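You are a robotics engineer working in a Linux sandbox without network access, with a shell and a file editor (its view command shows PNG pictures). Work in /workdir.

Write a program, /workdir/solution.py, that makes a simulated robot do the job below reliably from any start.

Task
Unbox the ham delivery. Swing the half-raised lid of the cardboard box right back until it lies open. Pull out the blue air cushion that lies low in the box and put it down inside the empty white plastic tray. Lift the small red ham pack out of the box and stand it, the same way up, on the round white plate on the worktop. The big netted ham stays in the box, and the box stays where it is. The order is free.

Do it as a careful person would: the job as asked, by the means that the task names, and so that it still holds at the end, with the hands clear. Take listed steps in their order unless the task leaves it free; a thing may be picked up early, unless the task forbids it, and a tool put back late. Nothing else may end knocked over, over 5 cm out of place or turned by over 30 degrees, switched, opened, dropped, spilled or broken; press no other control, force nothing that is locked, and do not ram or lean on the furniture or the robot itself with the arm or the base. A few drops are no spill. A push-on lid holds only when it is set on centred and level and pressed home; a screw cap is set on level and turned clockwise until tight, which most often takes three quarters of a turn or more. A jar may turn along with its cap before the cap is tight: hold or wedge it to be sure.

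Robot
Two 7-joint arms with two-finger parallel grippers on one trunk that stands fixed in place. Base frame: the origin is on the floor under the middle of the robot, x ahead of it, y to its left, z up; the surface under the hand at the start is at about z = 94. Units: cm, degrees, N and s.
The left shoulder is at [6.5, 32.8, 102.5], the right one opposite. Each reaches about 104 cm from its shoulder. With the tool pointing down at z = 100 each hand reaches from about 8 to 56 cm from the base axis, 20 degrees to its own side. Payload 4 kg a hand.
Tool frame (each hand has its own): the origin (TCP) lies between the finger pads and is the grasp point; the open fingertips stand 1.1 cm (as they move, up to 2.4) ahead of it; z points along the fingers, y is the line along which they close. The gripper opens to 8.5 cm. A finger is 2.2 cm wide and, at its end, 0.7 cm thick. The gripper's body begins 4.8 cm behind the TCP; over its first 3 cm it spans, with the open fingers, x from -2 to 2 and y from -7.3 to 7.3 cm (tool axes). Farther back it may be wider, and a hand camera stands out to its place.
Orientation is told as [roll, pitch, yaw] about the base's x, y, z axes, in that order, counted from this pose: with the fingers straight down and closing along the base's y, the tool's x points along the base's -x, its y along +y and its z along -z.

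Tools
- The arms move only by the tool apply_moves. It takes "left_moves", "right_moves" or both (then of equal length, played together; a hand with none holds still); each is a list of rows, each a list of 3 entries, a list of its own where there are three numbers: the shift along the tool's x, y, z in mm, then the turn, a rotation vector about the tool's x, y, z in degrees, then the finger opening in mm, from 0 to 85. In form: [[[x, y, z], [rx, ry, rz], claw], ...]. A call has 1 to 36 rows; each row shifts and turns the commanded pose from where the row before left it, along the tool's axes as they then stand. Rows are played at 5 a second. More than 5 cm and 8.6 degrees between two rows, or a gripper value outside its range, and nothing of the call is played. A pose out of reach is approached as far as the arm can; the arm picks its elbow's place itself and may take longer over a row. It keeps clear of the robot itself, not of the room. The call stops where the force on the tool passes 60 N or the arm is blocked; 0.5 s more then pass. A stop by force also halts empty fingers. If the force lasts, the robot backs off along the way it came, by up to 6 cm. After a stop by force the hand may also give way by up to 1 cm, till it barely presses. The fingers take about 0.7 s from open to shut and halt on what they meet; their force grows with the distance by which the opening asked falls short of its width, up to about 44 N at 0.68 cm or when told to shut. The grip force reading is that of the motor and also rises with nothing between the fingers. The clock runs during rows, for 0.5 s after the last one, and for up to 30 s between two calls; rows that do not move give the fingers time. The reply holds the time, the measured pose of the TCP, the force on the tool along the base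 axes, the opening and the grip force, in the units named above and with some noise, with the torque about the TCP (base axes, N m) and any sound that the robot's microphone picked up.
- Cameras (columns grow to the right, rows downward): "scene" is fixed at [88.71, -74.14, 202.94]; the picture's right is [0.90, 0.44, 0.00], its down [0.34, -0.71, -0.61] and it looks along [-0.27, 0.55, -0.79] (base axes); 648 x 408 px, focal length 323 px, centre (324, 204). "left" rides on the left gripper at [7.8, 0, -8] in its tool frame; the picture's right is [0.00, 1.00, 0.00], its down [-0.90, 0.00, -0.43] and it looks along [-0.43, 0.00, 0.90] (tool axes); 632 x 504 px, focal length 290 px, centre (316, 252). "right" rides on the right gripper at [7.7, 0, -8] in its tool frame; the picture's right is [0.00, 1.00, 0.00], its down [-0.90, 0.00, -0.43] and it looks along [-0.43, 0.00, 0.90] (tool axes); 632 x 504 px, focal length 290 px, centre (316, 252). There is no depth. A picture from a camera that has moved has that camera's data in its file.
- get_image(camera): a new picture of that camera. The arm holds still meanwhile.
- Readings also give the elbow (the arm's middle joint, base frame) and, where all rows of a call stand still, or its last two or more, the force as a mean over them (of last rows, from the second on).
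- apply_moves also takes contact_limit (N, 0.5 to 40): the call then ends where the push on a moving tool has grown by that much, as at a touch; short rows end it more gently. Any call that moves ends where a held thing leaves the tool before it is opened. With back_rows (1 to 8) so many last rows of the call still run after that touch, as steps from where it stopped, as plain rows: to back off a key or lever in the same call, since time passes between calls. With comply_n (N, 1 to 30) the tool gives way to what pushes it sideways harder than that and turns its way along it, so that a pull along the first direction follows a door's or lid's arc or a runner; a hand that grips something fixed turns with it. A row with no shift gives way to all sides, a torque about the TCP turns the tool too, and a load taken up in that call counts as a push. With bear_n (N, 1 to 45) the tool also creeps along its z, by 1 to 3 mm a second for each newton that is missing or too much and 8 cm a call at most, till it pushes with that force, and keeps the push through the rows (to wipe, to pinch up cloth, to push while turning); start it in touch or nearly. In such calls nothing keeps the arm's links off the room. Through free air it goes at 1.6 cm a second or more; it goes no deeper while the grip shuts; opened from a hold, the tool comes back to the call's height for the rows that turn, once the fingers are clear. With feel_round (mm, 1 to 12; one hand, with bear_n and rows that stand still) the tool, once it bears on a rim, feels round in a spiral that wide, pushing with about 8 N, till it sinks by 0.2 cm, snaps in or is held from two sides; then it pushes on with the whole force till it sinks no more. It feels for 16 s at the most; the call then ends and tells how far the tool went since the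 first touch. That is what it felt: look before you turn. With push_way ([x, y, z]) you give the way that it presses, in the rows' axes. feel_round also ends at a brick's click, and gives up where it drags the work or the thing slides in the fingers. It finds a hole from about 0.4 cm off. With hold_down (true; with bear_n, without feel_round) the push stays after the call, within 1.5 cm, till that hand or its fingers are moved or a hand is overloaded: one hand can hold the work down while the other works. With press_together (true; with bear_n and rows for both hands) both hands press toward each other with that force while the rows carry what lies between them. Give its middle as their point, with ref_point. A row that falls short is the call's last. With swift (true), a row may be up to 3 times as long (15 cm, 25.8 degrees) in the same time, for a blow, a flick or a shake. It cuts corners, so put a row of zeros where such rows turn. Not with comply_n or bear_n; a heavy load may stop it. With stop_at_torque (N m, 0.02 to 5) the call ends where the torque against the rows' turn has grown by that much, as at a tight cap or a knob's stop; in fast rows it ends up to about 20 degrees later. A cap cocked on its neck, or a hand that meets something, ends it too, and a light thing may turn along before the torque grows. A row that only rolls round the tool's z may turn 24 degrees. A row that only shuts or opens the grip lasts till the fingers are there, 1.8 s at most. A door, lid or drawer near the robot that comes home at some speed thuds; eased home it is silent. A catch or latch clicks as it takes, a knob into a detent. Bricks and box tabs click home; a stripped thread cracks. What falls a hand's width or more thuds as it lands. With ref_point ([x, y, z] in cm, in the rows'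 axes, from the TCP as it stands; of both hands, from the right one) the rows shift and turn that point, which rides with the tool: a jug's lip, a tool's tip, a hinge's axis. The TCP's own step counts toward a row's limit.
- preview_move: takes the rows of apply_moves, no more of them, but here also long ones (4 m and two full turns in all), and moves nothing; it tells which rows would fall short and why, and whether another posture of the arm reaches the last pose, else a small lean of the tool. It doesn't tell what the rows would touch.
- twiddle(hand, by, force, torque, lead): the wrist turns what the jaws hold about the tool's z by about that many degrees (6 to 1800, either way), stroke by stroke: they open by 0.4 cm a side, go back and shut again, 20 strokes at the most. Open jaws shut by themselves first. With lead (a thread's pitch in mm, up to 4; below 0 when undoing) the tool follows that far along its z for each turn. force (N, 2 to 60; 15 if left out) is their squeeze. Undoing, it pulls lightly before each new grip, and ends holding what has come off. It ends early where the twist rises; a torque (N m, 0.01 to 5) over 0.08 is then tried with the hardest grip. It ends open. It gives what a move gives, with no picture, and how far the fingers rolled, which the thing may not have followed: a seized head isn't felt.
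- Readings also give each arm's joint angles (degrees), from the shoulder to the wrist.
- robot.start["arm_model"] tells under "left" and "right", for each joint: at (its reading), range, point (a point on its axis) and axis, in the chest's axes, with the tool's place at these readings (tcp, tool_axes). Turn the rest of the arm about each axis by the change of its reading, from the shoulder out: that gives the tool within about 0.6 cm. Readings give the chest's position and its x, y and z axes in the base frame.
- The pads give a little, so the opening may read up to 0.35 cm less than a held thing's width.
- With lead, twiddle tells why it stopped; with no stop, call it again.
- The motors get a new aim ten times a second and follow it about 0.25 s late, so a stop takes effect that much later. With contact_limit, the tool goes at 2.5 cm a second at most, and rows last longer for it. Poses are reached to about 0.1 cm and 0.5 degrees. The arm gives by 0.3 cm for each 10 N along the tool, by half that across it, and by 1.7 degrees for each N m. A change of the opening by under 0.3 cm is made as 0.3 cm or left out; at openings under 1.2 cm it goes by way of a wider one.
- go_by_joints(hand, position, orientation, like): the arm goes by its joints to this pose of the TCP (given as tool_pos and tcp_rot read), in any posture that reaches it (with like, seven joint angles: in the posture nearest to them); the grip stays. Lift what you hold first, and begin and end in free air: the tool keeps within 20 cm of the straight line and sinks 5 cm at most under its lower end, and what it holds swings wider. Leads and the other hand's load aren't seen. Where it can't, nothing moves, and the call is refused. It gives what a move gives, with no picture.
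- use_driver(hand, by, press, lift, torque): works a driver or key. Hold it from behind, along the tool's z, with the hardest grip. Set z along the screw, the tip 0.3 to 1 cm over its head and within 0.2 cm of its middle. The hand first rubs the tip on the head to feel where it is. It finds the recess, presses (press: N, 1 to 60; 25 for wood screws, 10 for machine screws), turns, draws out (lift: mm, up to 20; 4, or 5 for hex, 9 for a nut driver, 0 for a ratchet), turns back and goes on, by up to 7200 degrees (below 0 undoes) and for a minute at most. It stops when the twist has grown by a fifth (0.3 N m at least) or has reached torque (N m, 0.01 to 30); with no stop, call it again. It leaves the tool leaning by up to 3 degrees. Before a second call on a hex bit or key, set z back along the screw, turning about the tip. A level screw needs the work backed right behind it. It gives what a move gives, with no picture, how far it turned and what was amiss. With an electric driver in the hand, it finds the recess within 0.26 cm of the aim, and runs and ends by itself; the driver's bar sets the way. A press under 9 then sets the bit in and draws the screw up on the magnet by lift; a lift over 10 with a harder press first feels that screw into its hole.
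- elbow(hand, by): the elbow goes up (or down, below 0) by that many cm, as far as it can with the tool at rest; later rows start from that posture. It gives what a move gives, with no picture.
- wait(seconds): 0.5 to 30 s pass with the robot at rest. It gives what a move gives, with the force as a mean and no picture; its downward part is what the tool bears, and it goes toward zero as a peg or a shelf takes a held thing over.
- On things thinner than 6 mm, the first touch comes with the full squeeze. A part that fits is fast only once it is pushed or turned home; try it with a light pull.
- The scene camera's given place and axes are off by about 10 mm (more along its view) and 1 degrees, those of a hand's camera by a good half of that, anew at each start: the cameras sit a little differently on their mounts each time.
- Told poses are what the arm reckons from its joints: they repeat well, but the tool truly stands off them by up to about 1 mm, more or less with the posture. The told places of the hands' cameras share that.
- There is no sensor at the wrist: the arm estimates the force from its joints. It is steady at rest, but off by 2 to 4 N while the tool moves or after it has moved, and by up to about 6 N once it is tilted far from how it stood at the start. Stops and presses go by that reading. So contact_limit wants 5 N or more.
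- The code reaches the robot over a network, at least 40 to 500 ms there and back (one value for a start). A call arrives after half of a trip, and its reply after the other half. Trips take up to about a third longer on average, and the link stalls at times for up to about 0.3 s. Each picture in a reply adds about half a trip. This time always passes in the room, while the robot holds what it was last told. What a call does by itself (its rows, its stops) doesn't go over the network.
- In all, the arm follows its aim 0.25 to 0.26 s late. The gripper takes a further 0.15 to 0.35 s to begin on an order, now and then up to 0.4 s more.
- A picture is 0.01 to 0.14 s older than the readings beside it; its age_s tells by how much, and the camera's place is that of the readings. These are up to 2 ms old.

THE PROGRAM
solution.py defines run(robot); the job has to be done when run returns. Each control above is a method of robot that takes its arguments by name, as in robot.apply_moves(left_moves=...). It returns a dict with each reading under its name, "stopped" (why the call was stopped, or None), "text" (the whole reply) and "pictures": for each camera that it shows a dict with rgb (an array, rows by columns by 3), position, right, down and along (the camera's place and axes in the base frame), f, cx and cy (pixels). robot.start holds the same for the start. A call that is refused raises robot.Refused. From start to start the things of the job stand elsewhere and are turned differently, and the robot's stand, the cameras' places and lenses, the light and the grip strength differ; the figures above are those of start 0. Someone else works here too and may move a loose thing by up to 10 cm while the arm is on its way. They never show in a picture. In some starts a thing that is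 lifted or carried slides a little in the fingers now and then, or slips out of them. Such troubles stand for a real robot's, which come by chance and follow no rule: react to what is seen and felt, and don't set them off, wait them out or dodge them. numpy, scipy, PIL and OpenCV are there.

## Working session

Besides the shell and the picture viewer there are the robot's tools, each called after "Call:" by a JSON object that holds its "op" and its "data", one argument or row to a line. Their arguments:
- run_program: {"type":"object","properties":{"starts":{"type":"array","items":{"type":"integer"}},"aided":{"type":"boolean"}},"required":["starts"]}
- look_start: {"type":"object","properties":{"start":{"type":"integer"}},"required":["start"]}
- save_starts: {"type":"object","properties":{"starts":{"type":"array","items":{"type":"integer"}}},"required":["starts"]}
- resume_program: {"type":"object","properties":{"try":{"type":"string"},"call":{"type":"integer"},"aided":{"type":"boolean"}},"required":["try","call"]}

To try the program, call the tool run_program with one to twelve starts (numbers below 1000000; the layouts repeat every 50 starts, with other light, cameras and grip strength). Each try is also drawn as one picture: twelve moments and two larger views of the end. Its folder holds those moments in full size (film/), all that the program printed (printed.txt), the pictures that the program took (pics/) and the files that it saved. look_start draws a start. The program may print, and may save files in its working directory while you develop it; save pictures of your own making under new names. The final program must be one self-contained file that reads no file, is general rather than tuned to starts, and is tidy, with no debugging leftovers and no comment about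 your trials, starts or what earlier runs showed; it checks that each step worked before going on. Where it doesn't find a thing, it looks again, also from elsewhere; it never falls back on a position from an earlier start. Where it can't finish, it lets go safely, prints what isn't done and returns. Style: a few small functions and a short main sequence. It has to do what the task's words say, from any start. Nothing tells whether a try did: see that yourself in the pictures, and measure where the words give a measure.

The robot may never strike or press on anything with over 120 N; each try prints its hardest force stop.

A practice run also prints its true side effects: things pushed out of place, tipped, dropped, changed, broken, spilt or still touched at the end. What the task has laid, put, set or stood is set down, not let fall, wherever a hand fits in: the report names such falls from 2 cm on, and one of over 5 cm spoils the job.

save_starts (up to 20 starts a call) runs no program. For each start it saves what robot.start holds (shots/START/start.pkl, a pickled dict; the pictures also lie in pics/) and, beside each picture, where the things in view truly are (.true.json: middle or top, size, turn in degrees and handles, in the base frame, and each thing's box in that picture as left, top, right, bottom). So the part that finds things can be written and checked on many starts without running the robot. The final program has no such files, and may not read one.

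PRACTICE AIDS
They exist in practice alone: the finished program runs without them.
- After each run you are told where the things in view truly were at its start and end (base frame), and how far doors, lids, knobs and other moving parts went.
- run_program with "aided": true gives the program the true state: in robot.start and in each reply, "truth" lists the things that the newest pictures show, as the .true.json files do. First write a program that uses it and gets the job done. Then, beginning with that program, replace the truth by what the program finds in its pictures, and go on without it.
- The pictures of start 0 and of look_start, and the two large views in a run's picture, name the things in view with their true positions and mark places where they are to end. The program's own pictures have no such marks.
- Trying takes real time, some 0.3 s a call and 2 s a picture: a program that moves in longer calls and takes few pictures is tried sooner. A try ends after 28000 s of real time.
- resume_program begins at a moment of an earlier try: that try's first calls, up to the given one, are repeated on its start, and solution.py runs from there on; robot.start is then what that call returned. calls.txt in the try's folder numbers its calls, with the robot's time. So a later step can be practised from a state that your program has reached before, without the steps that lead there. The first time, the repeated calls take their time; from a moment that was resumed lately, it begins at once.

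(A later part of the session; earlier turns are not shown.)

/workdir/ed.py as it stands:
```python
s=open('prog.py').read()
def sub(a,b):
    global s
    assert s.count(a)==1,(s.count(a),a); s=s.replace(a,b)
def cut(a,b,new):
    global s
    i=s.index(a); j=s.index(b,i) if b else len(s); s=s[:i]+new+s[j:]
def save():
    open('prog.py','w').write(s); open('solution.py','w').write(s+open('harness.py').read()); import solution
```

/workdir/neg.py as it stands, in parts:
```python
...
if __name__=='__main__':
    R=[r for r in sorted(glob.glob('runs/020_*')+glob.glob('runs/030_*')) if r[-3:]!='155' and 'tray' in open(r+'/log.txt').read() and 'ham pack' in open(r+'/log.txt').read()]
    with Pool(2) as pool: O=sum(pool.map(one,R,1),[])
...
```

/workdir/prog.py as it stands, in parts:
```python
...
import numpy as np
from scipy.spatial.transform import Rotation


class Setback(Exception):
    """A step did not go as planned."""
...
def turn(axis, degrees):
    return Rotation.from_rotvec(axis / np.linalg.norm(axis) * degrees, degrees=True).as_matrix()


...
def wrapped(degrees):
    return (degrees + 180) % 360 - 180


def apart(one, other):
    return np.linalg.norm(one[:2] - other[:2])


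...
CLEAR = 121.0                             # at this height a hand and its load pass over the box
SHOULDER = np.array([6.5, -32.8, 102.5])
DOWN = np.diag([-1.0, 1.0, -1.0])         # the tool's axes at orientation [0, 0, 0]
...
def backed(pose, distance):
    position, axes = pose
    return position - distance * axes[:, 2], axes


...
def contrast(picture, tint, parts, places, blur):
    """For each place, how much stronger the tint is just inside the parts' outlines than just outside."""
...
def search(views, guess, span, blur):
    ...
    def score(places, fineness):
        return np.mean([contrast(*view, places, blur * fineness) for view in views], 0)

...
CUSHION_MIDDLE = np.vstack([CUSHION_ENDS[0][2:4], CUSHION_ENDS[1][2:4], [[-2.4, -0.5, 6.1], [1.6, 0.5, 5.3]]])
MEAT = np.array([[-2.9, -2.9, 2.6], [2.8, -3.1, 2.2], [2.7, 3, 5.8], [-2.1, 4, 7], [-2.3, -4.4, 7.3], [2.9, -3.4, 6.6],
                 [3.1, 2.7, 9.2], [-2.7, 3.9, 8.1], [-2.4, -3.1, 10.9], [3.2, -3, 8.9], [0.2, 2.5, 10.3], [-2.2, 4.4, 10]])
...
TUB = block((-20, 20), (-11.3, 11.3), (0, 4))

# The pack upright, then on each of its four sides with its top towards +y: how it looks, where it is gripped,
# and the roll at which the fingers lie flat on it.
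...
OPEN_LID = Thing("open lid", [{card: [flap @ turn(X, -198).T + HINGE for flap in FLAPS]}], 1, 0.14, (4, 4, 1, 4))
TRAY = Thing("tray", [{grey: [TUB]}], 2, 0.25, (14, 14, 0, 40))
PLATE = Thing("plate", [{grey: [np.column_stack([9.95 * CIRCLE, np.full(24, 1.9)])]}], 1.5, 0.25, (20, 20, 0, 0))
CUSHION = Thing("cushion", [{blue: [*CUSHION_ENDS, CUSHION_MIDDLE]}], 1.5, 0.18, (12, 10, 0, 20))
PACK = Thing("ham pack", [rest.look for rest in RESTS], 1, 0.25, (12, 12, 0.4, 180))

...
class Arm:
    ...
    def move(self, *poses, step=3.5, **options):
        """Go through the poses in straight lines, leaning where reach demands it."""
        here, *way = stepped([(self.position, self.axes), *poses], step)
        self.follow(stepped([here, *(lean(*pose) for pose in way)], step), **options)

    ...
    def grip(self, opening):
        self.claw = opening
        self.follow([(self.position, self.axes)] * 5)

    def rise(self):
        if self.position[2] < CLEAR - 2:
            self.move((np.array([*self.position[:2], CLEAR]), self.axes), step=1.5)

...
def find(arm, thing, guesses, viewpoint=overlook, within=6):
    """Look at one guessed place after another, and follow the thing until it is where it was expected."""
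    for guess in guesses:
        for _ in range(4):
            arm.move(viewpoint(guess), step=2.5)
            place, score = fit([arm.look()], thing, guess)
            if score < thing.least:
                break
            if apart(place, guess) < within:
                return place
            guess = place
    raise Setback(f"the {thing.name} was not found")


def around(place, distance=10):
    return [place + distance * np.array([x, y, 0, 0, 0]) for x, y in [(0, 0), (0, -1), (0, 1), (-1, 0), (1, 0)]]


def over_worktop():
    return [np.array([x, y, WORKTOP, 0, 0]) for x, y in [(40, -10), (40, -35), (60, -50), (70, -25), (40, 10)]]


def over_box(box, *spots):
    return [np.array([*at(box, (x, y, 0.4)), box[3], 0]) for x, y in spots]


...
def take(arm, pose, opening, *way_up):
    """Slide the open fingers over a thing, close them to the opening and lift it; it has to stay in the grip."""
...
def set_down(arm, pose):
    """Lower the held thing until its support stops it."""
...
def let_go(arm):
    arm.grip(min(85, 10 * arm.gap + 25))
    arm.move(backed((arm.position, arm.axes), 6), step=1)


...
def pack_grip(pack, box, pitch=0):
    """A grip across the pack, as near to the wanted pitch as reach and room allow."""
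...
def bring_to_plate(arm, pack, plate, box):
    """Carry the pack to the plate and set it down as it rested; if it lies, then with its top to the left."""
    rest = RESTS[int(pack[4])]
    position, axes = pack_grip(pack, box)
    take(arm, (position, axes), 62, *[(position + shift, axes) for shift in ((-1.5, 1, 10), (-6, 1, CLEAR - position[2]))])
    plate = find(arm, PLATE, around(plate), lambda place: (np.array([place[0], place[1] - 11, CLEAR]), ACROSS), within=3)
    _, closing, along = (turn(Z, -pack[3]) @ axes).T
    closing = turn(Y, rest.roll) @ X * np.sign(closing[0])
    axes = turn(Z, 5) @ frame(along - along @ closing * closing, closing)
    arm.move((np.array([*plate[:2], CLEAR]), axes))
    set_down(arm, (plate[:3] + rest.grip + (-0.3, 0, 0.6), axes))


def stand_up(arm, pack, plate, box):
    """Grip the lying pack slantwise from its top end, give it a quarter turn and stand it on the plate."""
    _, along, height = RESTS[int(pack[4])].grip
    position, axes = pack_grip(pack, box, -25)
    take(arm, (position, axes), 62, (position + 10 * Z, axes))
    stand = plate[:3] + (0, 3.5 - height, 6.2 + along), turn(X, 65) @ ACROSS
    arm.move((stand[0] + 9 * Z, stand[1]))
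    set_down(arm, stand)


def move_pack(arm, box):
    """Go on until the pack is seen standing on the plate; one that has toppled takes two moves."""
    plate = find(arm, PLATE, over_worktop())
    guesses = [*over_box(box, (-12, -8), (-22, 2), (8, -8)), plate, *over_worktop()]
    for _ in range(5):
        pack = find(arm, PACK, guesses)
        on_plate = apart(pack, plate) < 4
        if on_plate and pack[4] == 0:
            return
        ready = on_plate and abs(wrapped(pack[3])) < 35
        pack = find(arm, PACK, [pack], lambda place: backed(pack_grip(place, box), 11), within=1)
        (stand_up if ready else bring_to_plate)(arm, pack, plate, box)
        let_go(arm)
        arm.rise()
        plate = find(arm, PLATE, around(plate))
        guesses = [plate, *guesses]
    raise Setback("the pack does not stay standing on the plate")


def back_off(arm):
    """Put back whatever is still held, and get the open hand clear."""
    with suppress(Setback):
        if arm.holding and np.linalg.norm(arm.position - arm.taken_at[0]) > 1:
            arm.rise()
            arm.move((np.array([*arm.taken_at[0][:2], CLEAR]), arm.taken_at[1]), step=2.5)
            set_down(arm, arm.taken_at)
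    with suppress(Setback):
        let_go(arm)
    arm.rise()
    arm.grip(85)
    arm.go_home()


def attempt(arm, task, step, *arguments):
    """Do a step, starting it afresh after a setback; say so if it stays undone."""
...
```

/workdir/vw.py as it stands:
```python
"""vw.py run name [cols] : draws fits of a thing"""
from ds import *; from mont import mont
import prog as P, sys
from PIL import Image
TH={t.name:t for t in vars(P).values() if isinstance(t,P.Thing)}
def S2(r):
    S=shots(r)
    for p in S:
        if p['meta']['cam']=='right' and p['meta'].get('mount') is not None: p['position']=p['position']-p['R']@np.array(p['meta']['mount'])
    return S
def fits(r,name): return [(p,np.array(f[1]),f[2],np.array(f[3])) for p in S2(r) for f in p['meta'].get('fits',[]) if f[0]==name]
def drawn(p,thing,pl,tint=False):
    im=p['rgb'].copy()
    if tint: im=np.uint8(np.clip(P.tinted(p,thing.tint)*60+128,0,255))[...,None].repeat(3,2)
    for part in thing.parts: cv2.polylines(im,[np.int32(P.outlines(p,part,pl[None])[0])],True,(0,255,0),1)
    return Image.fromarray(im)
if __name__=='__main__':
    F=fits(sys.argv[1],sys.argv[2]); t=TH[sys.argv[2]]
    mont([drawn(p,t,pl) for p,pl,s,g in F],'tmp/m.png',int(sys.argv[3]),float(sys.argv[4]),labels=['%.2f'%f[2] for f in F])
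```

View /workdir/tmp/m.png

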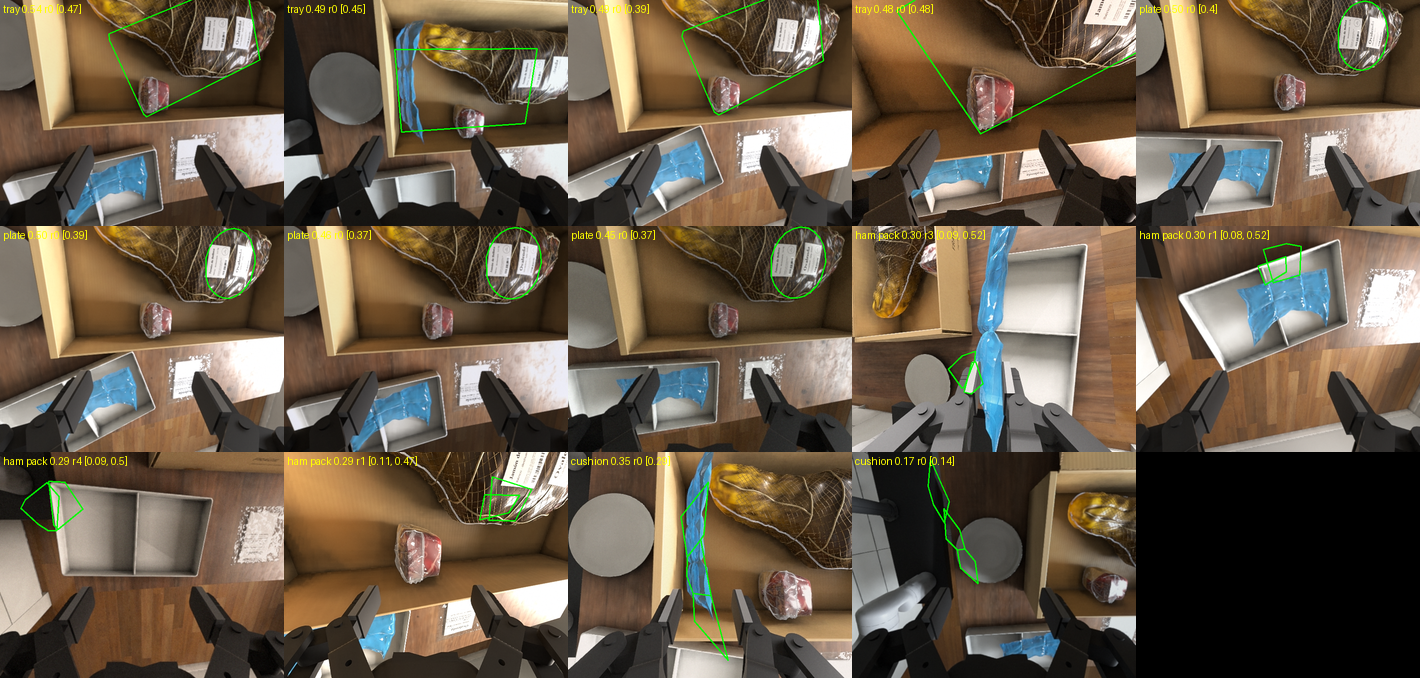

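```bash
cd /workdir; python - <<'E'
from ed import *
sub("        return np.mean([contrast(*view, places, blur * fineness) for view in views], 0)","        return gmean([np.maximum(contrast(*view, places, blur * fineness), 0.001) for view in views])")
sub("from scipy.spatial.transform import Rotation\n","from scipy.spatial.transform import Rotation\nfrom scipy.stats import gmean\n")
cut('# The pack upright, then','\nFINGERS','''# The pack upright, then on each of its four sides with its top towards +y: its red part, its pale part,
# where it is gripped, and the roll at which the fingers lie flat on it.
Rest = namedtuple("Rest", "meat pale grip roll")
RESTS = [
    Rest([[-2.9, -2.9, 2.6], [2.8, -3.1, 2.2], [2.7, 3, 5.8], [-2.1, 4, 7], [-2.3, -4.4, 7.3], [2.9, -3.4, 6.6],
          [3.1, 2.7, 9.2], [-2.7, 3.9, 8.1], [-2.4, -3.1, 10.9], [3.2, -3, 8.9], [0.2, 2.5, 10.3], [-2.2, 4.4, 10]],
         [], (-0.15, -0.1, 6.9), -7),
    Rest([[-3, -2.5, 4.5], [-1.3, -2.5, 7.8], [-3.7, 4.2, 0.1], [-1.3, 5.3, 6], [3.4, -1, 6.8], [3.9, -2.7, 6],
          [2.2, 3.5, 0.1], [4.1, 3.8, 5.7]],
         [[-0.1, -4.9, 6.3], [-0.1, 1, 7.6], [3.8, -4.6, 5.8], [2.6, 0.6, 6.7]], (0, 0, 4.7), 9),
    Rest([[-3.4, 0.8, 0.7], [-1.4, 0.7, 7.5], [-3.1, 4.4, 2.3], [-3.1, 1.2, 6.9], [2.6, 4.6, 0], [3, 2, 8.1], [2.7, 4.6, 8.1]],
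         [[-3.2, -5.1, 3.6], [-0.9, -5.5, 4.8], [-3.5, -0.6, 3.4], [-3, 0.8, 7], [3.8, 0.6, 4.6], [3.1, -5.3, 5.6],
          [1.2, -5.8, 1.4], [2.9, 1.8, 8.1]], (0, 0, 4.6), 0),
    Rest([[-3.5, 3.2, 6.6], [2.6, 3.9, 6.9], [3.7, 1.4, 4.2], [-2, -3.3, 6.4], [-3.5, -3.2, 5.5], [-3.2, 3.9, 3.8],
          [3.2, 4.1, 0], [-3.8, 2.1, 4.4]],
         [[3.1, 1.1, 5.4], [3.7, 0.7, 4.5], [2.6, -5.2, 5.1], [-3.6, -4.4, 5.4], [-1.8, -5.9, 5.5]], (0, -2.6, 3.6), 0),
    Rest([[-1.9, 4.4, 7.1], [3.4, 3.5, 5.7], [-4.3, 3.5, 4.3], [0, -2.7, 6.3], [3.3, -2.5, 5.9], [-3.4, 4.9, 4.6],
          [2.8, 5.5, 5.6], [3.9, 1.7, 2.1]],
         [[-3.6, 2, 6.8], [-4.3, 3, 4.4], [-4.1, -4.8, 4.7], [2.6, -3.3, 7.4], [1.5, -5.5, 5.8]], (0, -2.8, 3.8), 0)]
PACK_LOOKS = [{tint: [np.array(part)] for tint, part in [(red, rest.meat), (cream, rest.pale)] if part} for rest in RESTS]
''')
cut('MEAT = np.array','BODY =','')
sub('[rest.look for rest in RESTS], 1, 0.25','PACK_LOOKS, 1, 0.3')
sub('[TUB]}], 2, 0.25','[TUB]}], 2, 0.3')
sub('1.9)])]}], 1.5, 0.25','1.9)])]}], 1.5, 0.32')
sub('1.5, 0.18, (12','1.5, 0.25, (12')
sub('if apart(place, guess) < within:','if apart(place, guess) < within and place[4] == guess[4]:')
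sub('(60, -50), (70, -25), (40, 10)','(62, -45), (40, 10)')
sub('axes = turn(Z, 5) @ frame','axes = turn(Z, 15) @ frame')
cut('def stand_up','def back_off','''def stand_up(arm, pack, plate, box):
    """Grip the lying pack slantwise from its top end, give it a quarter turn and stand it on the plate."""
    rest = RESTS[int(pack[4])]
    position, axes = pack_grip(pack, box, -25)
    take(arm, (position, axes), 62, (position + 10 * Z, axes))
    position = plate[:3] + turn(X, 90) @ rest.grip + (0, 3.5, 6.2)
    axes = turn(X, 90) @ turn(Y, -rest.roll) @ turn(Z, -pack[3]) @ axes
    arm.move((position + 9 * Z, axes))
    set_down(arm, (position, axes))


def stands_on(pack, plate):
    return pack[4] == 0 and apart(pack, plate) < 4


def move_pack(arm, box):
    """Go on until the pack is seen standing on the plate; one that has toppled takes two moves."""
    plate = find(arm, PLATE, over_worktop())
    guesses = [*over_box(box, (-12, -8), (-22, 2), (8, -8)), plate + ON_PLATE, *over_worktop()]
    for _ in range(5):
        pack = find(arm, PACK, guesses)
        if stands_on(pack, plate):
            return
        pack = find(arm, PACK, [pack], lambda place: backed(pack_grip(place, box), 11), within=1)
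        if not stands_on(pack, plate):
            laid_ready = apart(pack, plate) < 4 and abs(wrapped(pack[3])) < 35
            (stand_up if laid_ready else bring_to_plate)(arm, pack, plate, box)
            let_go(arm)
        arm.rise()
        plate = find(arm, PLATE, around(plate))
        guesses = [plate + ON_PLATE, *guesses]
    raise Setback("the pack does not stay standing on the plate")


''')
sub("SHOULDER = ","ON_PLATE = np.array([0, 0, 0.6, 0, 0])\nSHOULDER = ")
save()
E
sed -i 's/^LOOKS=.*/LOOKS=P.PACK.looks/' evl.py; export OMP_NUM_THREADS=1 OPENBLAS_NUM_THREADS=1; time python evl.py; sed -i "s/sorted(glob.glob('runs\/020_\*')+glob.glob('runs\/030_\*'))/sorted(glob.glob('runs\/030_*'))/" neg.py
```

```text
0 188 own [0.36 0.43 0.55] others med [0.55 0.26 0.27 0.27 0.26] wrong [188   0   0   0   0] margin [0.04 0.1  0.16 0.24] flip 1 err mean [-0.  -0.1 -0.2] p90 [0.4 0.4 1.9] max [0.8 1.1 5.3]
1 37 own [0.37 0.45 0.53] others med [0.4  0.53 0.29 0.32 0.27] wrong [ 0 37  0  0  0] margin [0.03 0.07 0.11 0.15] flip 0 err mean [ 0.  -0.1 -0. ] p90 [0.2 0.3 1.9] max [0.4 0.4 3.4]
2 38 own [0.42 0.51 0.6 ] others med [0.28 0.22 0.6  0.31 0.28] wrong [ 0  0 38  0  0] margin [0.15 0.19 0.24 0.29] flip 0 err mean [-0.   0.  -0.1] p90 [0.3 0.2 1.3] max [0.4 0.4 2.5]
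3 56 own [0.41 0.46 0.59] others med [0.4  0.32 0.32 0.59 0.28] wrong [ 0  0  0 56  0] margin [0.07 0.1  0.14 0.18] flip 0 err mean [-0.  -0.  -0.6] p90 [0.4 0.4 3.5] max [0.6 0.6 5.4]
4 31 own [0.35 0.47 0.52] others med [0.33 0.24 0.28 0.29 0.52] wrong [ 0  0  0  0 31] margin [0.03 0.14 0.17 0.19] flip 0 err mean [-0.1 -0.  -0.7] p90 [0.3 0.2 3.7] max [0.7 0.4 7.1]
real	6m27.892s
user	11m35.083s
sys	1m5.858s
```

```bash
cd /workdir; export OMP_NUM_THREADS=1 OPENBLAS_NUM_THREADS=1; python neg.py
```

```text
box 12 old/new [[0.38, 0.38, 0.43], [0.38, 0.38, 0.43]] neg 0 
open lid 11 old/new [[0.26, 0.26, 0.29], [0.03, 0.04, 0.22]] neg 0 
tray 33 old/new [[0.37, 0.39, 0.63], [0.4, 0.43, 0.88]] neg 85 [0.27 0.4  0.54]
plate 27 old/new [[0.42, 0.44, 0.47], [0.59, 0.59, 0.65]] neg 84 [0.26 0.3  0.5 ]
cushion 22 old/new [[0.43, 0.43, 0.48], [0.63, 0.65, 0.67]] neg 47 [0.09 0.15 0.35]
ham pack 33 old/new [[0.37, 0.37, 0.41], [0.48, 0.49, 0.56]] neg 33 [0.21 0.24 0.27]
```

```bash
cd /workdir; python - <<'E'
from ed import *
sub('1.9)])]}], 1.5, 0.32','1.9)])]}], 1.5, 0.36')
save()
E
cat > p5.py <<'E'
def _probe(robot):
    arm=Arm(robot,'right'); arm.grip(85); arm.rise()
    attempt(arm,'pack',move_pack,np.array([81.8,-13.7,94,0,0]))
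E
cat prog.py harness.py p5.py > solution.py
```

```text
(no output)
```

Call:
{"op": "resume_program", "data": {
  "try": "030_start155",
  "call": 48
}}

```text
start 155: the program ran to its end; ended at 232 s after 66 calls; force stops 0; side effects: none; picture: runs/034_start155/film.png
truly, at the start (base frame, cm): box lid middle [81.8, -3.4, 123.2], turned to 70.6 degrees (shut 0.0, open 197.0); small ham pack middle [71.8, -23.6, 100.0], turned 90.0 degrees; side plate middle [34.6, -21.0, 95.0], turned -96.0 degrees; short air cushion middle [55.0, -13.5, 100.1]; cutlery tray middle [48.7, -52.2, 96.0], turned -173.0 degrees; far side flap middle [49.8, -8.7, 120.8], turned to 19.5 degrees (shut 0.0, open 80.0); far tuck tab middle [48.8, -15.8, 139.3], turned to 24.0 degrees (shut 0.0, open 80.0)
truly, at the end (base frame, cm): box lid middle [81.8, 16.6, 103.6], turned to 198.3 degrees (shut 0.0, open 197.0); small ham pack middle [34.8, -20.9, 100.2], turned 99.0 degrees; side plate middle [34.6, -21.0, 95.0], turned -96.0 degrees; short air cushion middle [52.8, -49.6, 97.4]; cutlery tray middle [48.7, -52.2, 96.0], turned -173.0 degrees; far tuck tab middle [48.8, 36.8, 103.7], turned to 24.0 degrees (shut 0.0, open 80.0); far side flap middle [49.8, 18.0, 109.3], turned to 19.5 degrees (shut 0.0, open 80.0)
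truly, parts that move: box lid turns from 0 (shut) to 197 (open) degrees: 70.6 at the start, 70.6 to 198.3 on the way, 198.3 at the end; far side flap turns from 0 (shut) to 80 (open) degrees: 19.5 at the start, 19.5 to 19.5 on the way, 19.5 at the end; far tuck tab turns from 0 (shut) to 80 (open) degrees: 24 at the start, 24 to 24 on the way, 24 at the end
```

```bash
cd /workdir; cat prog.py harness.py > solution.py; cp prog.py tmp/prog_v4.py
```

```text
(no output)
```

Call:
{"op": "run_program", "data": {
  "starts": [108,109,110,112,113,155,162,163,164,165,166,167]
}}

```text
start 108: the program ran to its end; ended at 134 s after 56 calls; force stops 0; side effects: none; picture: runs/035_start108/film.png
truly, at the start (base frame, cm): box lid middle [86.8, -8.4, 123.2], turned to 70.6 degrees (shut 0.0, open 197.0); small ham pack middle [76.8, -28.6, 100.0], turned 90.0 degrees; side plate middle [43.5, -20.0, 95.0], turned 90.0 degrees; short air cushion middle [60.0, -18.5, 100.1]; cutlery tray middle [56.3, -55.0, 96.0], turned -160.0 degrees; far side flap middle [54.8, -13.7, 120.8], turned to 19.5 degrees (shut 0.0, open 80.0); far tuck tab middle [53.8, -20.8, 139.3], turned to 24.0 degrees (shut 0.0, open 80.0)
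truly, at the end (base frame, cm): box lid middle [86.8, 11.6, 103.6], turned to 198.3 degrees (shut 0.0, open 197.0); small ham pack middle [43.9, -20.7, 100.2], turned 100.0 degrees; side plate middle [43.5, -20.0, 95.0], turned 90.0 degrees; short air cushion middle [59.7, -52.0, 97.5]; cutlery tray middle [56.3, -55.0, 96.0], turned -160.0 degrees; far tuck tab middle [53.8, 31.8, 103.7], turned to 24.0 degrees (shut 0.0, open 80.0); far side flap middle [54.8, 13.0, 109.3], turned to 19.5 degrees (shut 0.0, open 80.0)
truly, parts that move: box lid turns from 0 (shut) to 197 (open) degrees: 70.6 at the start, 70.6 to 198.3 on the way, 198.3 at the end; far side flap turns from 0 (shut) to 80 (open) degrees: 19.5 at the start, 19.5 to 19.5 on the way, 19.5 at the end; far tuck tab turns from 0 (shut) to 80 (open) degrees: 24 at the start, 24 to 24 on the way, 24 at the end; front flap turns from 90 (shut) to 21 (open) degrees: 22 at the start, 22 to 22 on the way, 22 at the end

start 109: the program ran to its end; ended at 131 s after 54 calls; force stops 0; side effects: none; picture: runs/035_start109/film.png
truly, at the start (base frame, cm): box lid middle [86.8, 1.6, 123.2], turned to 70.6 degrees (shut 0.0, open 197.0); small ham pack middle [76.8, -18.6, 100.0], turned 90.0 degrees; side plate middle [39.9, -5.9, 95.0], turned -95.0 degrees; short air cushion middle [60.0, -8.5, 100.1]; cutlery tray middle [54.6, -41.2, 96.0], turned 172.0 degrees; far side flap middle [54.8, -3.7, 120.8], turned to 19.5 degrees (shut 0.0, open 80.0); far tuck tab middle [53.8, -10.8, 139.3], turned to 24.0 degrees (shut 0.0, open 80.0)
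truly, at the end (base frame, cm): box lid middle [86.8, 21.6, 103.6], turned to 198.3 degrees (shut 0.0, open 197.0); small ham pack middle [39.5, -6.2, 100.2], turned 105.0 degrees; side plate middle [39.9, -5.9, 95.0], turned -95.0 degrees; short air cushion middle [59.4, -39.8, 97.3]; cutlery tray middle [54.6, -41.2, 96.0], turned 172.0 degrees; far tuck tab middle [53.8, 41.8, 103.7], turned to 24.0 degrees (shut 0.0, open 80.0); far side flap middle [54.8, 23.0, 109.3], turned to 19.5 degrees (shut 0.0, open 80.0)
truly, parts that move: box lid turns from 0 (shut) to 197 (open) degrees: 70.6 at the start, 70.6 to 198.3 on the way, 198.3 at the end; far side flap turns from 0 (shut) to 80 (open) degrees: 19.5 at the start, 19.5 to 19.5 on the way, 19.5 at the end; far tuck tab turns from 0 (shut) to 80 (open) degrees: 24 at the start, 24 to 24 on the way, 24 at the end; front flap turns from 90 (shut) to 21 (open) degrees: 22 at the start, 22 to 22 on the way, 22 at the end

start 110: the program ran to its end; ended at 145 s after 54 calls; force stops 0; side effects: none; picture: runs/035_start110/film.png
truly, at the start (base frame, cm): box lid middle [81.8, -8.4, 123.2], turned to 70.6 degrees (shut 0.0, open 197.0); small ham pack middle [71.8, -28.6, 100.0], turned 90.0 degrees; side plate middle [35.1, -9.1, 95.0], turned -81.0 degrees; short air cushion middle [55.0, -18.5, 100.1]; cutlery tray middle [46.2, -51.4, 96.0], turned -4.0 degrees; far side flap middle [49.8, -13.7, 120.8], turned to 19.5 degrees (shut 0.0, open 80.0); far tuck tab middle [48.8, -20.8, 139.3], turned to 24.0 degrees (shut 0.0, open 80.0)
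truly, at the end (base frame, cm): box lid middle [81.8, 11.6, 103.6], turned to 198.3 degrees (shut 0.0, open 197.0); small ham pack middle [35.3, -9.4, 100.2], turned 103.0 degrees; side plate middle [35.1, -9.1, 95.0], turned -81.0 degrees; short air cushion middle [50.1, -49.2, 97.6]; cutlery tray middle [46.2, -51.4, 96.0], turned -4.0 degrees; far tuck tab middle [48.8, 31.8, 103.7], turned to 24.0 degrees (shut 0.0, open 80.0); far side flap middle [49.8, 13.0, 109.3], turned to 19.5 degrees (shut 0.0, open 80.0)
truly, parts that move: box lid turns from 0 (shut) to 197 (open) degrees: 70.6 at the start, 70.6 to 198.3 on the way, 198.3 at the end; far side flap turns from 0 (shut) to 80 (open) degrees: 19.5 at the start, 19.5 to 19.5 on the way, 19.5 at the end; far tuck tab turns from 0 (shut) to 80 (open) degrees: 24 at the start, 24 to 24 on the way, 24 at the end; front flap turns from 90 (shut) to 21 (open) degrees: 22 at the start, 22 to 23.7 on the way, 23.7 at the end

start 112: the program ran to its end; ended at 135 s after 56 calls; force stops 0; side effects: none; picture: runs/035_start112/film.png
truly, at the start (base frame, cm): box lid middle [81.8, 6.6, 123.2], turned to 70.6 degrees (shut 0.0, open 197.0); small ham pack middle [71.8, -13.6, 100.0], turned 90.0 degrees; side plate middle [36.3, 1.7, 95.0], turned -1.0 degrees; short air cushion middle [55.0, -3.5, 100.1]; cutlery tray middle [58.5, -37.5, 96.0], turned 179.0 degrees; far side flap middle [49.8, 1.3, 120.8], turned to 19.5 degrees (shut 0.0, open 80.0); far tuck tab middle [48.8, -5.8, 139.3], turned to 24.0 degrees (shut 0.0, open 80.0)
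truly, at the end (base frame, cm): box lid middle [81.8, 26.6, 103.6], turned to 198.3 degrees (shut 0.0, open 197.0); small ham pack middle [36.0, 1.9, 100.2], turned 105.0 degrees; side plate middle [36.3, 1.7, 95.0], turned -1.0 degrees; short air cushion middle [63.0, -35.0, 97.3]; cutlery tray middle [58.5, -37.5, 96.0], turned 179.0 degrees; far tuck tab middle [48.8, 46.8, 103.7], turned to 24.0 degrees (shut 0.0, open 80.0); far side flap middle [49.8, 28.0, 109.3], turned to 19.5 degrees (shut 0.0, open 80.0)
truly, parts that move: box lid turns from 0 (shut) to 197 (open) degrees: 70.6 at the start, 70.6 to 198.3 on the way, 198.3 at the end; far side flap turns from 0 (shut) to 80 (open) degrees: 19.5 at the start, 19.5 to 19.5 on the way, 19.5 at the end; far tuck tab turns from 0 (shut) to 80 (open) degrees: 24 at the start, 24 to 24 on the way, 24 at the end; front flap turns from 90 (shut) to 21 (open) degrees: 22 at the start, 22 to 22 on the way, 22 at the end

start 113: the program ran to its end; ended at 118 s after 54 calls; force stops 0; side effects: none; picture: runs/035_start113/film.png
truly, at the start (base frame, cm): box lid middle [81.8, 6.6, 123.2], turned to 70.6 degrees (shut 0.0, open 197.0); small ham pack middle [71.8, -13.6, 100.0], turned 90.0 degrees; side plate middle [36.0, -8.8, 95.0], turned 3.0 degrees; short air cushion middle [55.0, -3.5, 100.1]; cutlery tray middle [51.6, -36.5, 96.0], turned -1.0 degrees; far side flap middle [49.8, 1.3, 120.8], turned to 19.5 degrees (shut 0.0, open 80.0); far tuck tab middle [48.8, -5.8, 139.3], turned to 24.0 degrees (shut 0.0, open 80.0)
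truly, at the end (base frame, cm): box lid middle [81.8, 26.6, 103.6], turned to 198.3 degrees (shut 0.0, open 197.0); small ham pack middle [35.9, -9.1, 100.2], turned 99.0 degrees; side plate middle [36.0, -8.8, 95.0], turned 3.0 degrees; short air cushion middle [56.0, -34.1, 97.4]; cutlery tray middle [51.6, -36.5, 96.0], turned -1.0 degrees; far tuck tab middle [48.8, 46.8, 103.7], turned to 24.0 degrees (shut 0.0, open 80.0); far side flap middle [49.8, 28.0, 109.3], turned to 19.5 degrees (shut 0.0, open 80.0)
truly, parts that move: box lid turns from 0 (shut) to 197 (open) degrees: 70.6 at the start, 70.6 to 198.3 on the way, 198.3 at the end; far side flap turns from 0 (shut) to 80 (open) degrees: 19.5 at the start, 19.5 to 19.5 on the way, 19.5 at the end; far tuck tab turns from 0 (shut) to 80 (open) degrees: 24 at the start, 24 to 24 on the way, 24 at the end; front flap turns from 90 (shut) to 21 (open) degrees: 22 at the start, 22 to 22 on the way, 22 at the end

start 155: the program ran to its end; ended at 124 s after 56 calls; force stops 0; side effects: none; picture: runs/035_start155/film.png
truly, at the start (base frame, cm): box lid middle [81.8, -3.4, 123.2], turned to 70.6 degrees (shut 0.0, open 197.0); small ham pack middle [71.8, -23.6, 100.0], turned 90.0 degrees; side plate middle [34.6, -21.0, 95.0], turned -96.0 degrees; short air cushion middle [55.0, -13.5, 100.1]; cutlery tray middle [48.7, -52.2, 96.0], turned -173.0 degrees; far side flap middle [49.8, -8.7, 120.8], turned to 19.5 degrees (shut 0.0, open 80.0); far tuck tab middle [48.8, -15.8, 139.3], turned to 24.0 degrees (shut 0.0, open 80.0)
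truly, at the end (base frame, cm): box lid middle [81.8, 16.6, 103.6], turned to 198.3 degrees (shut 0.0, open 197.0); small ham pack middle [34.9, -21.4, 100.2], turned 99.0 degrees; side plate middle [34.6, -21.0, 95.0], turned -96.0 degrees; short air cushion middle [52.8, -49.6, 97.4]; cutlery tray middle [48.7, -52.2, 96.0], turned -173.0 degrees; far tuck tab middle [48.8, 36.8, 103.7], turned to 24.0 degrees (shut 0.0, open 80.0); far side flap middle [49.8, 18.0, 109.3], turned to 19.5 degrees (shut 0.0, open 80.0)
truly, parts that move: box lid turns from 0 (shut) to 197 (open) degrees: 70.6 at the start, 70.6 to 198.3 on the way, 198.3 at the end; far side flap turns from 0 (shut) to 80 (open) degrees: 19.5 at the start, 19.5 to 19.5 on the way, 19.5 at the end; far tuck tab turns from 0 (shut) to 80 (open) degrees: 24 at the start, 24 to 24 on the way, 24 at the end; front flap turns from 90 (shut) to 21 (open) degrees: 22 at the start, 22 to 22 on the way, 22 at the end

start 162: the program ran to its end; ended at 206 s after 120 calls; force stops 0; side effects: none; picture: runs/035_start162/film.png
truly, at the start (base frame, cm): box lid middle [81.8, 6.6, 123.2], turned to 70.6 degrees (shut 0.0, open 197.0); small ham pack middle [71.8, -13.6, 100.0], turned 90.0 degrees; side plate middle [36.3, 1.7, 95.0], turned -1.0 degrees; short air cushion middle [55.0, -3.5, 100.1]; cutlery tray middle [58.5, -37.5, 96.0], turned 179.0 degrees; far side flap middle [49.8, 1.3, 120.8], turned to 19.5 degrees (shut 0.0, open 80.0); far tuck tab middle [48.8, -5.8, 139.3], turned to 24.0 degrees (shut 0.0, open 80.0)
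truly, at the end (base frame, cm): box lid middle [81.8, 26.6, 103.6], turned to 198.3 degrees (shut 0.0, open 197.0); small ham pack middle [36.0, 1.8, 100.2], turned 104.0 degrees; side plate middle [36.3, 1.7, 95.0], turned -1.0 degrees; short air cushion middle [82.9, -35.1, 97.6]; cutlery tray middle [58.5, -37.5, 96.0], turned 179.0 degrees; far tuck tab middle [48.8, 46.8, 103.7], turned to 24.0 degrees (shut 0.0, open 80.0); far side flap middle [49.8, 28.0, 109.3], turned to 19.5 degrees (shut 0.0, open 80.0)
truly, parts that move: box lid turns from 0 (shut) to 197 (open) degrees: 70.6 at the start, 70.6 to 198.3 on the way, 198.3 at the end; far side flap turns from 0 (shut) to 80 (open) degrees: 19.5 at the start, 19.5 to 19.5 on the way, 19.5 at the end; far tuck tab turns from 0 (shut) to 80 (open) degrees: 24 at the start, 24 to 24 on the way, 24 at the end; front flap turns from 90 (shut) to 21 (open) degrees: 22 at the start, 22 to 22 on the way, 22 at the end
Not done: laying the cushion in the tray (the cushion was not found).

start 163: the program ran to its end; ended at 120 s after 54 calls; force stops 0; side effects: none; picture: runs/035_start163/film.png
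truly, at the start (base frame, cm): box lid middle [81.8, 6.6, 123.2], turned to 70.6 degrees (shut 0.0, open 197.0); small ham pack middle [71.8, -13.6, 100.0], turned 90.0 degrees; side plate middle [36.0, -8.8, 95.0], turned 3.0 degrees; short air cushion middle [55.0, -3.5, 100.1]; cutlery tray middle [51.6, -36.5, 96.0], turned -1.0 degrees; far side flap middle [49.8, 1.3, 120.8], turned to 19.5 degrees (shut 0.0, open 80.0); far tuck tab middle [48.8, -5.8, 139.3], turned to 24.0 degrees (shut 0.0, open 80.0)
truly, at the end (base frame, cm): box lid middle [81.8, 26.6, 103.6], turned to 198.3 degrees (shut 0.0, open 197.0); small ham pack middle [35.9, -8.6, 100.2], turned 103.0 degrees; side plate middle [36.0, -8.8, 95.0], turned 3.0 degrees; short air cushion middle [56.1, -34.8, 97.3]; cutlery tray middle [51.6, -36.5, 96.0], turned -1.0 degrees; far tuck tab middle [48.8, 46.8, 103.7], turned to 24.0 degrees (shut 0.0, open 80.0); far side flap middle [49.8, 28.0, 109.3], turned to 19.5 degrees (shut 0.0, open 80.0)
truly, parts that move: box lid turns from 0 (shut) to 197 (open) degrees: 70.6 at the start, 70.6 to 198.3 on the way, 198.3 at the end; far side flap turns from 0 (shut) to 80 (open) degrees: 19.5 at the start, 19.5 to 19.5 on the way, 19.5 at the end; far tuck tab turns from 0 (shut) to 80 (open) degrees: 24 at the start, 24 to 24 on the way, 24 at the end; front flap turns from 90 (shut) to 21 (open) degrees: 22 at the start, 22 to 22 on the way, 22 at the end

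start 164: the program ran to its end; ended at 138 s after 60 calls; force stops 0; side effects: none; picture: runs/035_start164/film.png
truly, at the start (base frame, cm): box lid middle [81.8, -3.4, 123.2], turned to 70.6 degrees (shut 0.0, open 197.0); small ham pack middle [71.8, -23.6, 100.0], turned 90.0 degrees; side plate middle [36.8, -21.9, 95.0], turned 98.0 degrees; short air cushion middle [55.0, -13.5, 100.1]; cutlery tray middle [53.1, -54.2, 96.0], turned -3.0 degrees; far side flap middle [49.8, -8.7, 120.8], turned to 19.5 degrees (shut 0.0, open 80.0); far tuck tab middle [48.8, -15.8, 139.3], turned to 24.0 degrees (shut 0.0, open 80.0)
truly, at the end (base frame, cm): box lid middle [81.8, 16.7, 103.7], turned to 197.8 degrees (shut 0.0, open 197.0); small ham pack middle [36.6, -21.8, 100.2], turned 104.0 degrees; side plate middle [36.8, -21.9, 95.0], turned 98.0 degrees; short air cushion middle [57.7, -52.3, 97.3]; cutlery tray middle [53.1, -54.2, 96.0], turned -3.0 degrees; far tuck tab middle [48.8, 36.7, 104.1], turned to 24.0 degrees (shut 0.0, open 80.0); far side flap middle [50.5, 18.0, 109.6], turned to 13.6 degrees (shut 0.0, open 80.0)
truly, parts that move: box lid turns from 0 (shut) to 197 (open) degrees: 70.6 at the start, 70.6 to 197.8 on the way, 197.8 at the end; far side flap turns from 0 (shut) to 80 (open) degrees: 19.5 at the start, 13.6 to 19.5 on the way, 13.6 at the end; far tuck tab turns from 0 (shut) to 80 (open) degrees: 24 at the start, 24 to 24 on the way, 24 at the end; front flap turns from 90 (shut) to 21 (open) degrees: 25.4 at the start, 25.4 to 25.4 on the way, 25.4 at the end

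start 165: the program ran to its end; ended at 126 s after 56 calls; force stops 0; side effects: none; picture: runs/035_start165/film.png
truly, at the start (base frame, cm): box lid middle [81.8, -3.4, 123.2], turned to 70.6 degrees (shut 0.0, open 197.0); small ham pack middle [71.8, -23.6, 100.0], turned 90.0 degrees; side plate middle [35.5, -5.5, 95.0], turned -165.0 degrees; short air cushion middle [55.0, -13.5, 100.1]; cutlery tray middle [56.0, -47.0, 96.0], turned -180.0 degrees; far side flap middle [49.8, -8.7, 120.8], turned to 19.5 degrees (shut 0.0, open 80.0); far tuck tab middle [48.8, -15.8, 139.3], turned to 24.0 degrees (shut 0.0, open 80.0)
truly, at the end (base frame, cm): box lid middle [81.8, 16.6, 103.6], turned to 198.3 degrees (shut 0.0, open 197.0); small ham pack middle [35.6, -5.3, 100.2], turned 103.0 degrees; side plate middle [35.5, -5.5, 95.0], turned -165.0 degrees; short air cushion middle [60.4, -43.8, 97.4]; cutlery tray middle [56.0, -47.0, 96.0], turned -180.0 degrees; far tuck tab middle [48.8, 36.8, 103.7], turned to 24.0 degrees (shut 0.0, open 80.0); far side flap middle [49.8, 18.0, 109.3], turned to 19.5 degrees (shut 0.0, open 80.0)
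truly, parts that move: box lid turns from 0 (shut) to 197 (open) degrees: 70.6 at the start, 70.6 to 198.3 on the way, 198.3 at the end; far side flap turns from 0 (shut) to 80 (open) degrees: 19.5 at the start, 19.5 to 19.5 on the way, 19.5 at the end; far tuck tab turns from 0 (shut) to 80 (open) degrees: 24 at the start, 24 to 24 on the way, 24 at the end; front flap turns from 90 (shut) to 21 (open) degrees: 22 at the start, 22 to 22 on the way, 22 at the end

start 166: the program ran to its end; ended at 126 s after 54 calls; force stops 0; side effects: none; picture: runs/035_start166/film.png
truly, at the start (base frame, cm): box lid middle [86.8, -3.4, 123.2], turned to 70.6 degrees (shut 0.0, open 197.0); small ham pack middle [76.8, -23.6, 100.0], turned 90.0 degrees; side plate middle [40.4, -10.9, 95.0], turned -8.0 degrees; short air cushion middle [60.0, -13.5, 100.1]; cutlery tray middle [47.2, -45.5, 96.0], turned -5.0 degrees; far side flap middle [54.8, -8.7, 120.8], turned to 19.5 degrees (shut 0.0, open 80.0); far tuck tab middle [53.8, -15.8, 139.3], turned to 24.0 degrees (shut 0.0, open 80.0)
truly, at the end (base frame, cm): box lid middle [86.8, 16.6, 103.6], turned to 198.3 degrees (shut 0.0, open 197.0); small ham pack middle [40.5, -10.9, 100.2], turned 104.0 degrees; side plate middle [40.4, -10.9, 95.0], turned -8.0 degrees; short air cushion middle [51.8, -43.9, 97.3]; cutlery tray middle [47.2, -45.5, 96.0], turned -5.0 degrees; far tuck tab middle [53.8, 36.8, 103.7], turned to 24.0 degrees (shut 0.0, open 80.0); far side flap middle [54.8, 18.0, 109.3], turned to 19.5 degrees (shut 0.0, open 80.0)
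truly, parts that move: box lid turns from 0 (shut) to 197 (open) degrees: 70.6 at the start, 70.6 to 198.3 on the way, 198.3 at the end; far side flap turns from 0 (shut) to 80 (open) degrees: 19.5 at the start, 19.5 to 19.5 on the way, 19.5 at the end; far tuck tab turns from 0 (shut) to 80 (open) degrees: 24 at the start, 24 to 24 on the way, 24 at the end; front flap turns from 90 (shut) to 21 (open) degrees: 22 at the start, 22 to 22 on the way, 22 at the end

start 167: the program ran to its end; ended at 135 s after 56 calls; force stops 0; side effects: none; picture: runs/035_start167/film.png
truly, at the start (base frame, cm): box lid middle [81.8, 1.6, 123.2], turned to 70.6 degrees (shut 0.0, open 197.0); small ham pack middle [71.8, -18.6, 100.0], turned 90.0 degrees; side plate middle [39.0, -16.4, 95.0], turned -90.0 degrees; short air cushion middle [55.0, -8.5, 100.1]; cutlery tray middle [56.5, -44.9, 96.0], turned 0.0 degrees; far side flap middle [49.8, -3.7, 120.8], turned to 19.5 degrees (shut 0.0, open 80.0); far tuck tab middle [48.8, -10.8, 139.3], turned to 24.0 degrees (shut 0.0, open 80.0)
truly, at the end (base frame, cm): box lid middle [81.8, 21.6, 103.6], turned to 198.3 degrees (shut 0.0, open 197.0); small ham pack middle [39.2, -16.0, 100.2], turned 104.0 degrees; side plate middle [39.0, -16.4, 95.0], turned -90.0 degrees; short air cushion middle [60.9, -42.0, 97.4]; cutlery tray middle [56.5, -44.9, 96.0], turned 0.0 degrees; far tuck tab middle [48.8, 41.8, 103.7], turned to 24.0 degrees (shut 0.0, open 80.0); far side flap middle [49.8, 23.0, 109.3], turned to 19.5 degrees (shut 0.0, open 80.0)
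truly, parts that move: box lid turns from 0 (shut) to 197 (open) degrees: 70.6 at the start, 70.6 to 204.9 on the way, 198.3 at the end; far side flap turns from 0 (shut) to 80 (open) degrees: 19.5 at the start, 19.5 to 19.5 on the way, 19.5 at the end; far tuck tab turns from 0 (shut) to 80 (open) degrees: 24 at the start, 24 to 24 on the way, 24 at the end; front flap turns from 90 (shut) to 21 (open) degrees: 22 at the start, 22 to 23.6 on the way, 23.6 at the end
```

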